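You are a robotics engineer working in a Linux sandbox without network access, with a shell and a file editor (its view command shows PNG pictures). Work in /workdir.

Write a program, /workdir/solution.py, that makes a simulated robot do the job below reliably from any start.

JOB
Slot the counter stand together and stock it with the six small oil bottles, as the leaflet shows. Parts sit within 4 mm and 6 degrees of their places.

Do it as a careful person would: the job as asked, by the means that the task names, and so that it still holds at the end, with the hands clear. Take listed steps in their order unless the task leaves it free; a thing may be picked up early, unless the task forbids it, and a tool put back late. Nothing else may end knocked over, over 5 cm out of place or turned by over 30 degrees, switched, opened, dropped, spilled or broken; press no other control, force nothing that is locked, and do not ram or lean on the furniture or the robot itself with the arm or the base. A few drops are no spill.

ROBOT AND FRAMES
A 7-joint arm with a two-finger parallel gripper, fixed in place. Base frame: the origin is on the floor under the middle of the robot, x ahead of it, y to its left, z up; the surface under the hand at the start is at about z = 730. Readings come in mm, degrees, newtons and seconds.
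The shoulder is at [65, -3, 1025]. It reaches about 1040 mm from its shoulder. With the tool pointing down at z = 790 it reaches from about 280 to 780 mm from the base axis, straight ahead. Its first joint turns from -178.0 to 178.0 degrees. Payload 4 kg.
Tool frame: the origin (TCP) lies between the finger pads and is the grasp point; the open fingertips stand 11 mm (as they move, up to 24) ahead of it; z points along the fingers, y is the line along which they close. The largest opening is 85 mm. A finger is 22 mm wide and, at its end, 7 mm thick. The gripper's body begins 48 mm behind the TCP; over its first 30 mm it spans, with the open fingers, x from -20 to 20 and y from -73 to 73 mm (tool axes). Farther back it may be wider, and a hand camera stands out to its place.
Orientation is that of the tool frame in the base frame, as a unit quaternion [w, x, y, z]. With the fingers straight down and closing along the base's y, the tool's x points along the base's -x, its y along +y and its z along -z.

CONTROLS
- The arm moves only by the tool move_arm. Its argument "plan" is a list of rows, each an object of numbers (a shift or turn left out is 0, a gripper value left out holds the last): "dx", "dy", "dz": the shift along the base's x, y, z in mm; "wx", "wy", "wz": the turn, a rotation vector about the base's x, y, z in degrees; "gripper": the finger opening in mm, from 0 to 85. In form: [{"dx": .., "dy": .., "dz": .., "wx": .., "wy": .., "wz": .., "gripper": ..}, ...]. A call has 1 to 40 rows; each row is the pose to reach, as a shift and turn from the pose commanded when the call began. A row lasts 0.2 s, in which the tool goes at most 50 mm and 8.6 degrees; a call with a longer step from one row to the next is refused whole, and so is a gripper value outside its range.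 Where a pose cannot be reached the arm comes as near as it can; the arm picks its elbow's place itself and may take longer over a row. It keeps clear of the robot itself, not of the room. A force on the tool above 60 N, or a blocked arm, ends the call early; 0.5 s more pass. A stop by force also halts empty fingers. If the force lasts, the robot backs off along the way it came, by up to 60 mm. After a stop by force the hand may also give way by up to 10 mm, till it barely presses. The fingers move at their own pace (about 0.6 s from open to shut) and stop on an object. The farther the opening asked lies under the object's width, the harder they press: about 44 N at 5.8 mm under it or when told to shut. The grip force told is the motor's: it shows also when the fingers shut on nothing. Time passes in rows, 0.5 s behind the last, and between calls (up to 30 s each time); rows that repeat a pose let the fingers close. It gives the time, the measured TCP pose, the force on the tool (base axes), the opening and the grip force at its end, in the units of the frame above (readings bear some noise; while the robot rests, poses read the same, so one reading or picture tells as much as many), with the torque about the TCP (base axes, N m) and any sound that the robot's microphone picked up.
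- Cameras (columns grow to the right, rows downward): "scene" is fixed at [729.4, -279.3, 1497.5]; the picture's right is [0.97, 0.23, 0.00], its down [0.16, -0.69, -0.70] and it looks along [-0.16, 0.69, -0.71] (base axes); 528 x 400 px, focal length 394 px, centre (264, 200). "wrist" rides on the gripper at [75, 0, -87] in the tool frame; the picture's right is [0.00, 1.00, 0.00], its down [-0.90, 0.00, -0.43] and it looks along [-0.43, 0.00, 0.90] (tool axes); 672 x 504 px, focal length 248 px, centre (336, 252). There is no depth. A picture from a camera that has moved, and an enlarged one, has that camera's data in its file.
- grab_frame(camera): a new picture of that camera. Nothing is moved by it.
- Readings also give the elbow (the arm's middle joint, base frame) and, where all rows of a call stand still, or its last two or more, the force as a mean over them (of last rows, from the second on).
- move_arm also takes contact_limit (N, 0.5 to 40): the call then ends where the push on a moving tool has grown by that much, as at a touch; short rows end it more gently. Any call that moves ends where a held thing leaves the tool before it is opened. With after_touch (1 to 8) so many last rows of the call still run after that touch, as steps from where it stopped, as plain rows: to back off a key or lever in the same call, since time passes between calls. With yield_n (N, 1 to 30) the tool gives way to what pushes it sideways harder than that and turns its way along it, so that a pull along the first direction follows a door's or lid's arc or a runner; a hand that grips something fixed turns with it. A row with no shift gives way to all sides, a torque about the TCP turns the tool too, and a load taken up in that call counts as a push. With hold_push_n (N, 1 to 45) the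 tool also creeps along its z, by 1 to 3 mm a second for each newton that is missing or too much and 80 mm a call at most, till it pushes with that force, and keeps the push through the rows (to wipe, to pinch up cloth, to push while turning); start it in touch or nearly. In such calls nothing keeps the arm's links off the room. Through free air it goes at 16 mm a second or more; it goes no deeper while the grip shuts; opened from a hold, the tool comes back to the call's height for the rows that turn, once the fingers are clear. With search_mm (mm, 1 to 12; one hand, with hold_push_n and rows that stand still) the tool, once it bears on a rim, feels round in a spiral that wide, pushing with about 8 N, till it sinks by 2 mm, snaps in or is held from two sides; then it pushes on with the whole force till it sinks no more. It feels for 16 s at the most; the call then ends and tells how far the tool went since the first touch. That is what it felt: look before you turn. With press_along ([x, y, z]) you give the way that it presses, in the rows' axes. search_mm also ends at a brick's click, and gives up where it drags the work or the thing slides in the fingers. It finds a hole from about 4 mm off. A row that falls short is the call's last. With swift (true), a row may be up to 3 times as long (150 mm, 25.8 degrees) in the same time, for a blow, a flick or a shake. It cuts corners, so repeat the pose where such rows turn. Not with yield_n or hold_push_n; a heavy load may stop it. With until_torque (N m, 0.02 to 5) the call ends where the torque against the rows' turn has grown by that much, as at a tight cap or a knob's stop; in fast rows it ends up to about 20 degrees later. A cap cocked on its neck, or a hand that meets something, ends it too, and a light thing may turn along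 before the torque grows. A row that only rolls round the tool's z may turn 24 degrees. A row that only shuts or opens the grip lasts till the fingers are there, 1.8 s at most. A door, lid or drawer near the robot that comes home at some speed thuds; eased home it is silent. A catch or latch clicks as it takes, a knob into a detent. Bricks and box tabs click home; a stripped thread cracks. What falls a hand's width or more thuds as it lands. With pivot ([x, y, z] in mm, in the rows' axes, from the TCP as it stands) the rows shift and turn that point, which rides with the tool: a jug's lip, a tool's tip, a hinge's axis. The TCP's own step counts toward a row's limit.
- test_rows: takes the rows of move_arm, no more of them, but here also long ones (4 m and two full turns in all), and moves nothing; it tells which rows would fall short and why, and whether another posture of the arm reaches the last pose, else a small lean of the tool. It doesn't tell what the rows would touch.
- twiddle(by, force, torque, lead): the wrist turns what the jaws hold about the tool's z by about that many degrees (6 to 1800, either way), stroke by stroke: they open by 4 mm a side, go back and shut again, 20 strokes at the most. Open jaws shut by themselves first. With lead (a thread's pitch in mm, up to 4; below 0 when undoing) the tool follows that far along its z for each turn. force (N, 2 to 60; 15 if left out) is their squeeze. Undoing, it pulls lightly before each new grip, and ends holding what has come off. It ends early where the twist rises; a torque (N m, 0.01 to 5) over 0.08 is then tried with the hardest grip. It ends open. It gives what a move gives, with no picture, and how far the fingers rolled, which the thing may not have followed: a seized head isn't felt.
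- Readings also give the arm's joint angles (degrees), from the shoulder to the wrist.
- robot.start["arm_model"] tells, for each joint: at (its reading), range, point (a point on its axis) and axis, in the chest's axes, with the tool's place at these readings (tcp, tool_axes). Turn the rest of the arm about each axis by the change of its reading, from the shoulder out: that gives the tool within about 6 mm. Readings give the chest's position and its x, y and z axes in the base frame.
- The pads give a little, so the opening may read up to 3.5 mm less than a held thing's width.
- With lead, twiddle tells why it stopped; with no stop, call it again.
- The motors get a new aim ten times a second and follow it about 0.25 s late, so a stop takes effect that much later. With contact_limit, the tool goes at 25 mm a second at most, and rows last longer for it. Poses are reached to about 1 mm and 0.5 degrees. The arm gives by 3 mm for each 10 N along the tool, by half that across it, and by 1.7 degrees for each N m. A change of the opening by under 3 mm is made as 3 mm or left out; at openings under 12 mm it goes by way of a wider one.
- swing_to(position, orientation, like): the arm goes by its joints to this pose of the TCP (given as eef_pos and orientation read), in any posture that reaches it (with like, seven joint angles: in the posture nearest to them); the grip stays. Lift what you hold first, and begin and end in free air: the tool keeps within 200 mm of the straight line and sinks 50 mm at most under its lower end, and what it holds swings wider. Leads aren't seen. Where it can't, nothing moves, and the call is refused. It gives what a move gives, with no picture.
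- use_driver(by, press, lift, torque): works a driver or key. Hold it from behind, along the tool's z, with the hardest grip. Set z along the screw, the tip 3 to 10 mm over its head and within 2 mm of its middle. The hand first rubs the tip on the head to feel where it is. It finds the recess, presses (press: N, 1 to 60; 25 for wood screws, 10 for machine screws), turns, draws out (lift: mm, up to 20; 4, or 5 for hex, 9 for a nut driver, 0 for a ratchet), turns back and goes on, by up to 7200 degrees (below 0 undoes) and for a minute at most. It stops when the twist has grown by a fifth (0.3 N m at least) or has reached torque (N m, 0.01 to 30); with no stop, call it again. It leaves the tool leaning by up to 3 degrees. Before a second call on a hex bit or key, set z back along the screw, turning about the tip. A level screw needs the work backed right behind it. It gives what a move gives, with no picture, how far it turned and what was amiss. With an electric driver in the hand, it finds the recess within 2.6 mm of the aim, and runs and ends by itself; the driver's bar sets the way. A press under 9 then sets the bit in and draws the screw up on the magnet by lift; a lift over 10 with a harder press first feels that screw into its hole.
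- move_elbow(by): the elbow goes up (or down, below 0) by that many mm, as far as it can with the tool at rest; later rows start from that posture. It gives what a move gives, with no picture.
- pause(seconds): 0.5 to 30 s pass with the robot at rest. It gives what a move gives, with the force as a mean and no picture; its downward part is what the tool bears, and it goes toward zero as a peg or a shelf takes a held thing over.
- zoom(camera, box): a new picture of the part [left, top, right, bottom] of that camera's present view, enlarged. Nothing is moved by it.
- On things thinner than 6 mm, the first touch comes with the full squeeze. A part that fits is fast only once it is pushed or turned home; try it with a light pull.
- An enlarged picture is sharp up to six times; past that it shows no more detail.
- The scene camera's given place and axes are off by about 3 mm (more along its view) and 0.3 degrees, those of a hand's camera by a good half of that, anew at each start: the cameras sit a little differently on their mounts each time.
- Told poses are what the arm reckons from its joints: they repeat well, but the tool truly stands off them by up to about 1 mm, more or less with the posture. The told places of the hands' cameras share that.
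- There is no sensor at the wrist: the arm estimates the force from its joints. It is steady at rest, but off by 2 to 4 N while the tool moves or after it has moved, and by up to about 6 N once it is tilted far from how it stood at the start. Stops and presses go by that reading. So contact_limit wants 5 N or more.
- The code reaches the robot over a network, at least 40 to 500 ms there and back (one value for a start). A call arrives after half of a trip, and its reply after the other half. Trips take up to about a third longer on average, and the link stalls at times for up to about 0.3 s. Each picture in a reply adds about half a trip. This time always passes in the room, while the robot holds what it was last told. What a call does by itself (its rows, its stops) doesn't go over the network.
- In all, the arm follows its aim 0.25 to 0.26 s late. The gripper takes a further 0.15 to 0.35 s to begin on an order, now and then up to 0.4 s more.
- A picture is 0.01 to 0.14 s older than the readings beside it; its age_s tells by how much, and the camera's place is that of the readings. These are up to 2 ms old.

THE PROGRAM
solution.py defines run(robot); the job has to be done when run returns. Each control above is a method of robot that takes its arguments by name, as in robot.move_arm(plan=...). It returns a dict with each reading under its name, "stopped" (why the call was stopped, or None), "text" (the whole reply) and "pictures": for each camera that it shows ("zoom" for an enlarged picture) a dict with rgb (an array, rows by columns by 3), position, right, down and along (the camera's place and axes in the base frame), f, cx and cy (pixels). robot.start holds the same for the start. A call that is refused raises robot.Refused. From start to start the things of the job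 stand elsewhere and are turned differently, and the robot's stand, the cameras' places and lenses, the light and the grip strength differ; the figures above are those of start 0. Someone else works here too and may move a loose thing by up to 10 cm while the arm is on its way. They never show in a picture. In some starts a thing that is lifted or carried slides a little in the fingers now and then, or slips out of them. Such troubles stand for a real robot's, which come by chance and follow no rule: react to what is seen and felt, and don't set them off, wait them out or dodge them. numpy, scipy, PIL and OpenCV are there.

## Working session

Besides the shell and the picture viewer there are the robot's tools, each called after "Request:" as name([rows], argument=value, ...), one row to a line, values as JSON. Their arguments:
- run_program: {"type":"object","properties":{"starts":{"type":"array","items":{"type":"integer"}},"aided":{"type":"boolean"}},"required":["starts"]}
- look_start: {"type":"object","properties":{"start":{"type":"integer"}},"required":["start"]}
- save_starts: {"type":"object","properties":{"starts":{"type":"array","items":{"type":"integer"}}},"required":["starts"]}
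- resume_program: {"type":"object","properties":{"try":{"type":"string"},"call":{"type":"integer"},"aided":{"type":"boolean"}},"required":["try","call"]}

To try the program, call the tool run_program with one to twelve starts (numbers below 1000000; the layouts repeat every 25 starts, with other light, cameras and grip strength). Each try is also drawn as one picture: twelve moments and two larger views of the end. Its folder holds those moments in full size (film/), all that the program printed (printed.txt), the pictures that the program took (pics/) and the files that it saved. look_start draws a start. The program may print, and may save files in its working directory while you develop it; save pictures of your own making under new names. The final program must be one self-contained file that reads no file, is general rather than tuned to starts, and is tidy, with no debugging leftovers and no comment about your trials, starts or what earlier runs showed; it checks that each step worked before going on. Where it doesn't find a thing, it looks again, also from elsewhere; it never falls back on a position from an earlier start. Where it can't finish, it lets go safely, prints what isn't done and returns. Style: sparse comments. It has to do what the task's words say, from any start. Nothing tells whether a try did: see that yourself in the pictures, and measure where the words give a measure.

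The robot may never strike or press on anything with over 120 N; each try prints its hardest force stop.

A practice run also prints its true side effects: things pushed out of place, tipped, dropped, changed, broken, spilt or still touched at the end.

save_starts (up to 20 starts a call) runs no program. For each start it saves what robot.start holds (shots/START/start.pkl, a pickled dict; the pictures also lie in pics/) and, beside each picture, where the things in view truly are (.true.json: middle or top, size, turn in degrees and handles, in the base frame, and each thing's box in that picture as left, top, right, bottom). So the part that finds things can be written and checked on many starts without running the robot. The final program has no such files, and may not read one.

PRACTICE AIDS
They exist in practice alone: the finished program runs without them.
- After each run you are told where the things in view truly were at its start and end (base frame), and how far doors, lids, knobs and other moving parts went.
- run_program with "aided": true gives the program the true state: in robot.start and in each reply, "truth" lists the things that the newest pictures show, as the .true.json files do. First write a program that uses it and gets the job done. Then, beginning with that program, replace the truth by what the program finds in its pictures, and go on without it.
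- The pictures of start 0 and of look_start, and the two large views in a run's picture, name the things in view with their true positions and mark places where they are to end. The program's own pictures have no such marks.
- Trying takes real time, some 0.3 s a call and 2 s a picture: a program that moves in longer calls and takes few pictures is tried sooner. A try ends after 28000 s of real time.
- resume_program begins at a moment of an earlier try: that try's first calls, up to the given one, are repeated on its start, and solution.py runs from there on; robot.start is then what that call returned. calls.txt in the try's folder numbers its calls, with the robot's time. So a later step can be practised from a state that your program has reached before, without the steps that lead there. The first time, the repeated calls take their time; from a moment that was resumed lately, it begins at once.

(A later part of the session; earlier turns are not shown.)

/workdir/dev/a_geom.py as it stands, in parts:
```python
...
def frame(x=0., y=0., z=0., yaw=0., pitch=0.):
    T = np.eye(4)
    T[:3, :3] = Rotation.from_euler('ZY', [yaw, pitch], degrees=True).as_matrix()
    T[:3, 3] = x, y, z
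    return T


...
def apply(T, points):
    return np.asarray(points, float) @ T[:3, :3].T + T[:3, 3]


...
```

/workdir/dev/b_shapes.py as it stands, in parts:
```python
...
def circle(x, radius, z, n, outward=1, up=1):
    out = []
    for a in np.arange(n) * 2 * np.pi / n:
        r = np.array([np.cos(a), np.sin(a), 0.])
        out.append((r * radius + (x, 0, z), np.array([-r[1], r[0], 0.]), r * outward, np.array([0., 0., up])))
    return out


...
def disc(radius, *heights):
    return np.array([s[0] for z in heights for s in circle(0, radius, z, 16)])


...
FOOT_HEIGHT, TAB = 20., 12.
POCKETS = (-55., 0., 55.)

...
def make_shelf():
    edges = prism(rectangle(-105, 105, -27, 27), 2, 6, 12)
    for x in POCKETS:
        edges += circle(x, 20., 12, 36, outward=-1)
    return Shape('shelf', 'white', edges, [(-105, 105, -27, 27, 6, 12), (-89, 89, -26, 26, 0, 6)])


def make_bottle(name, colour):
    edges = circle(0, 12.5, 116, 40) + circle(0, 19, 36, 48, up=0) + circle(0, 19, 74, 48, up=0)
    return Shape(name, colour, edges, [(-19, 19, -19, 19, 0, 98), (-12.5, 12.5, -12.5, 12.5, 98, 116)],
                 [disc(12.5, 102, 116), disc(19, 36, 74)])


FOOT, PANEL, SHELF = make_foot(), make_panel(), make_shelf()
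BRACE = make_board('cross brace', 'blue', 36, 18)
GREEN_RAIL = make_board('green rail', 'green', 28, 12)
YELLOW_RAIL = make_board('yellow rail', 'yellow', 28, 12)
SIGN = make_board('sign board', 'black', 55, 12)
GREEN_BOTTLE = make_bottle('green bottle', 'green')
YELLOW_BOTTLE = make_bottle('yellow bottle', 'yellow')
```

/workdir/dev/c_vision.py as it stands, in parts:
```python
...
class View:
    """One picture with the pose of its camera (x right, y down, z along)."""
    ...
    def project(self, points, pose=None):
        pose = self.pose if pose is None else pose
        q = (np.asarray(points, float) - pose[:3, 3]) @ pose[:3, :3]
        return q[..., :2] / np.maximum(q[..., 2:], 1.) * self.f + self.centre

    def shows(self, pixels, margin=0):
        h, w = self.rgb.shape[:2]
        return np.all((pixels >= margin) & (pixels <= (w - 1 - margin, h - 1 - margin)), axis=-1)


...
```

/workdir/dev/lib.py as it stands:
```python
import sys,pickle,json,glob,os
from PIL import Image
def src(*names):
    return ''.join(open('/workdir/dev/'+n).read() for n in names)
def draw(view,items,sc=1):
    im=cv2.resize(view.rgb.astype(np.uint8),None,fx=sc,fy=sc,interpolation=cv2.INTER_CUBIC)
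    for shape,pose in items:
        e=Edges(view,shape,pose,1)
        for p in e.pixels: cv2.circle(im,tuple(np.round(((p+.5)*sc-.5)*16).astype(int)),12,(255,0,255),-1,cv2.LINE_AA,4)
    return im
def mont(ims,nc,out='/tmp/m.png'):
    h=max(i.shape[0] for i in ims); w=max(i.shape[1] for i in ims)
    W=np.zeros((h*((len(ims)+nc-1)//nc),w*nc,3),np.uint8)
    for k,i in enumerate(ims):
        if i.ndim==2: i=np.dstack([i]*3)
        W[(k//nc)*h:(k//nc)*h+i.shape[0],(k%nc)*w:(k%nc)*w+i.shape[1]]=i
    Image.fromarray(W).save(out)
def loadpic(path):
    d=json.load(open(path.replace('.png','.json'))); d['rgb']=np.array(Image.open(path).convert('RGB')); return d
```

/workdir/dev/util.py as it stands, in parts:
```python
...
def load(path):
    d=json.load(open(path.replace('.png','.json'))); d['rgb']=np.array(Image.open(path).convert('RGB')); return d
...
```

View /tmp/m.png

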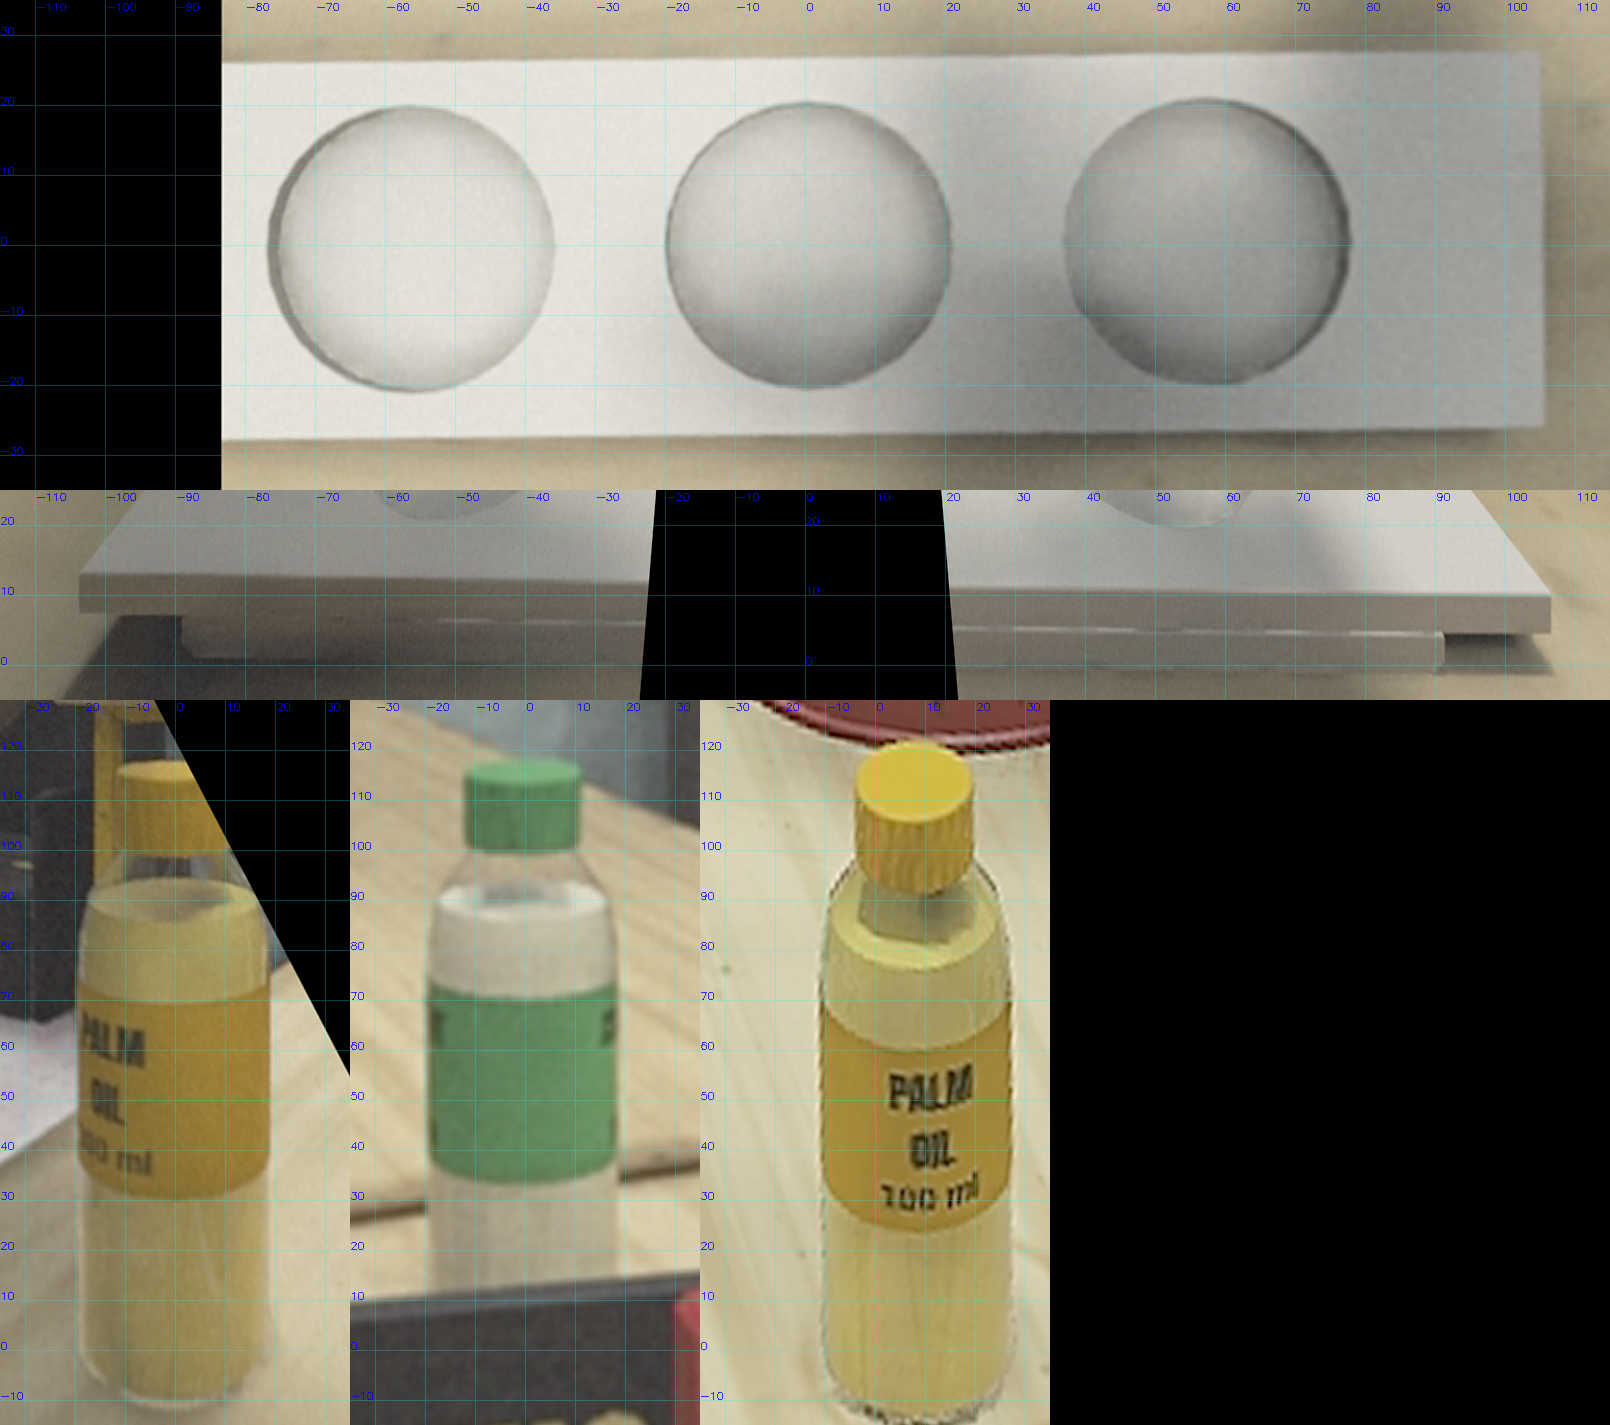

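```bash
cd /workdir; python3 - <<'E'
import re
s=open('dev/b_shapes.py').read()
s=s.replace('POCKETS = (-55., 0., 55.)','POCKETS = (-57., 0., 57.)').replace('circle(x, 20., 12, 36, outward=-1)','circle(x, 20.5, 12, 36, outward=-1)').replace('(-89, 89, -26, 26, 0, 6)','(-90, 90, -27, 27, 0, 6)')
s=s.replace("circle(0, 12.5, 116, 40) + circle(0, 19, 36, 48, up=0) + circle(0, 19, 74, 48, up=0)","circle(0, 11.8, 116, 40) + circle(0, 19.2, 38, 48, up=0) + circle(0, 19.2, 74, 48, up=0)")
s=s.replace("disc(12.5, 102, 116), disc(19, 36, 74)","disc(12, 101, 116), disc(19, 38, 74)")
open('dev/b_shapes.py','w').write(s)
E
cat >> dev/lib.py <<'E'
def truth_items(tr):
    out=[]
    for t in tr:
        n=t['name']; c=t['centre']; z=t['foot_top_z'][0]
        m={'stand foot':FOOT,'side panel':PANEL,'cross brace':BRACE,'yellow price rail':YELLOW_RAIL,'green price rail':GREEN_RAIL,'sign board':SIGN,'bottle shelf':SHELF,'small palm oil bottle':YELLOW_BOTTLE,'small coconut oil bottle':GREEN_BOTTLE}.get(n)
        if m: out.append((m,frame(c[0],c[1],z,t['yaw']+(90 if m is PANEL else 0))))
    return out
E
cat > dev/t_col.py <<'E'
exec(open('/workdir/dev/t_cal.py').read().split('for run in')[0])
rng=np.random.default_rng(0)
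from collections import defaultdict
S=defaultdict(list)
def feats(rgb):
    l=np.log(rgb+8.); return np.stack([l[...,0]-l[...,1],l[...,1]-l[...,2],l.mean(-1)],-1)
def table(v):
    f=feats(v.rgb[::4,::4]).reshape(-1,3)
    m=(f[:,1]>.15)&(f[:,1]<.75)&(f[:,0]>-.05)&(f[:,0]<.35)&(f[:,2]>4.2)
    return np.median(f[m],0),m.mean()
for k in range(12):
    s=pickle.load(open(f'shots/{k}/start.pkl','rb'))
    tr=json.load(open(f'shots/{k}/pics/000_scene.true.json'))['things']
    line=f'{k} '
    for cam in ('wrist','scene'):
        v=View(s['pictures'][cam]); t,fr=table(v); line+=f'{t} {fr:.2f}  '
        items=truth_items(tr)
        for sh,p in items:
            m=np.zeros(v.rgb.shape[:2],np.uint8)
            q=v.project(apply(p,sh.patches[0]))
            if not v.shows(q,3).all() or (cam=='wrist' and q[:,1].max()>290): continue
            for pa in sh.patches: cv2.fillConvexPoly(m,cv2.convexHull(np.round(v.project(apply(p,pa))).astype(np.int32)),1)
            m=cv2.erode(m,np.ones((3,3)))
            if m.sum()>15: S[sh.name,cam].append(np.median(feats(v.rgb[m>0]),0)-t)
    print(line)
for run in ('007_start0','007_start1','007_start4'):
    log,tr=pickle.load(open(f'runs/{run}/log.pkl','rb'))
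    for L in log[:3]:
        v=View(L['pic']); t,fr=table(v)
        for sh,p in truth_items(tr):
            m=np.zeros(v.rgb.shape[:2],np.uint8)
            q=v.project(apply(p,sh.patches[0]))
            if not v.shows(q,3).all() or (q[:,1].max()>290): continue
            for pa in sh.patches: cv2.fillConvexPoly(m,cv2.convexHull(np.round(v.project(apply(p,pa))).astype(np.int32)),1)
            m=cv2.erode(m,np.ones((3,3)))
            if m.sum()>15: S[sh.name,'wrist'].append(np.median(feats(v.rgb[m>0]),0)-t)
for k in sorted(S):
    a=np.array(S[k]); print(k,len(a),*np.percentile(a,[10,50,90],axis=0).T)
ims=[]
for run in ('007_start0','007_start4'):
    log,tr=pickle.load(open(f'runs/{run}/log.pkl','rb')); ims+=[L['pic']['rgb'] for L in log[:3]]
mont(ims,3)
E
python3 dev/t_col.py
```

```text
0 [0.09 0.25 5.05] 0.35  [0.06 0.25 5.04] 0.36  
1 [0.08 0.27 5.03] 0.34  [0.05 0.26 4.94] 0.34  
2 [0.07 0.19 5.15] 0.33  [0.07 0.2  5.04] 0.37  
3 [0.13 0.29 4.86] 0.37  [0.1  0.28 4.92] 0.26  
4 [0.08 0.22 5.09] 0.35  [0.1  0.24 5.13] 0.34  
5 [0.11 0.3  4.79] 0.25  [0.11 0.29 4.79] 0.35  
6 [0.05 0.21 4.93] 0.25  [0.07 0.22 4.96] 0.38  
7 [0.11 0.24 4.93] 0.32  [0.09 0.24 5.12] 0.28  
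8 [0.09 0.21 4.9 ] 0.33  [0.14 0.26 4.98] 0.27  
9 [0.13 0.28 4.86] 0.40  [0.11 0.28 4.93] 0.38  
10 [0.06 0.18 5.11] 0.30  [0.05 0.18 4.99] 0.20  
11 [0.05 0.22 5.08] 0.30  [0.08 0.24 5.05] 0.29  
('cross brace', 'scene') 12 [-0.21  0.02  0.51] [-0.44 -0.36 -0.18] [-1.1  -0.98 -0.9 ]
('cross brace', 'wrist') 8 [-0.22 -0.15 -0.08] [-0.5  -0.44 -0.37] [-0.96 -0.69 -0.32]
('foot', 'scene') 12 [0.1  0.12 0.14] [-0.07 -0.06 -0.04] [-0.61 -0.56 -0.51]
('foot', 'wrist') 4 [0.07 0.07 0.09] [-0.13 -0.11 -0.08] [-0.54 -0.51 -0.44]
('green bottle', 'scene') 36 [-0.38 -0.17 -0.09] [0.   0.08 0.2 ] [-0.77 -0.4  -0.19]
('green bottle', 'wrist') 16 [-0.38 -0.26 -0.16] [0.03 0.1  0.16] [-0.49 -0.37 -0.26]
('green rail', 'scene') 12 [-0.34 -0.21 -0.05] [-0.13  0.05  0.15] [-1.07 -0.89 -0.38]
('green rail', 'wrist') 6 [-0.34 -0.31 -0.29] [0.02 0.07 0.12] [-0.98 -0.37 -0.25]
('shelf', 'scene') 24 [-0.09 -0.08 -0.07] [-0.21 -0.2  -0.19] [0.17 0.26 0.3 ]
('shelf', 'wrist') 10 [-0.09 -0.08 -0.07] [-0.2  -0.2  -0.18] [0.16 0.24 0.32]
('side panel', 'scene') 24 [0.27 0.51 0.59] [-0.17 -0.14 -0.1 ] [-1.16 -0.99 -0.88]
('side panel', 'wrist') 20 [0.3  0.45 0.51] [-0.15 -0.11 -0.1 ] [-0.98 -0.9  -0.76]
('sign board', 'scene') 12 [-0.05 -0.02  0.22] [-0.17 -0.1  -0.01] [-1.27 -1.08 -0.94]
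('sign board', 'wrist') 5 [-0.06 -0.03  0.03] [-0.12 -0.08 -0.06] [-0.98 -0.95 -0.9 ]
('yellow bottle', 'scene') 36 [0.06 0.08 0.14] [0.38 0.5  0.68] [-0.55 -0.37 -0.25]
('yellow bottle', 'wrist') 26 [0.08 0.09 0.11] [0.41 0.54 0.67] [-0.44 -0.33 -0.22]
('yellow rail', 'scene') 12 [0.11 0.13 0.15] [-0.13  0.33  0.52] [-0.92 -0.86 -0.49]
('yellow rail', 'wrist') 7 [0.06 0.09 0.11] [0.3  0.39 0.44] [-0.9  -0.68 -0.03]
```

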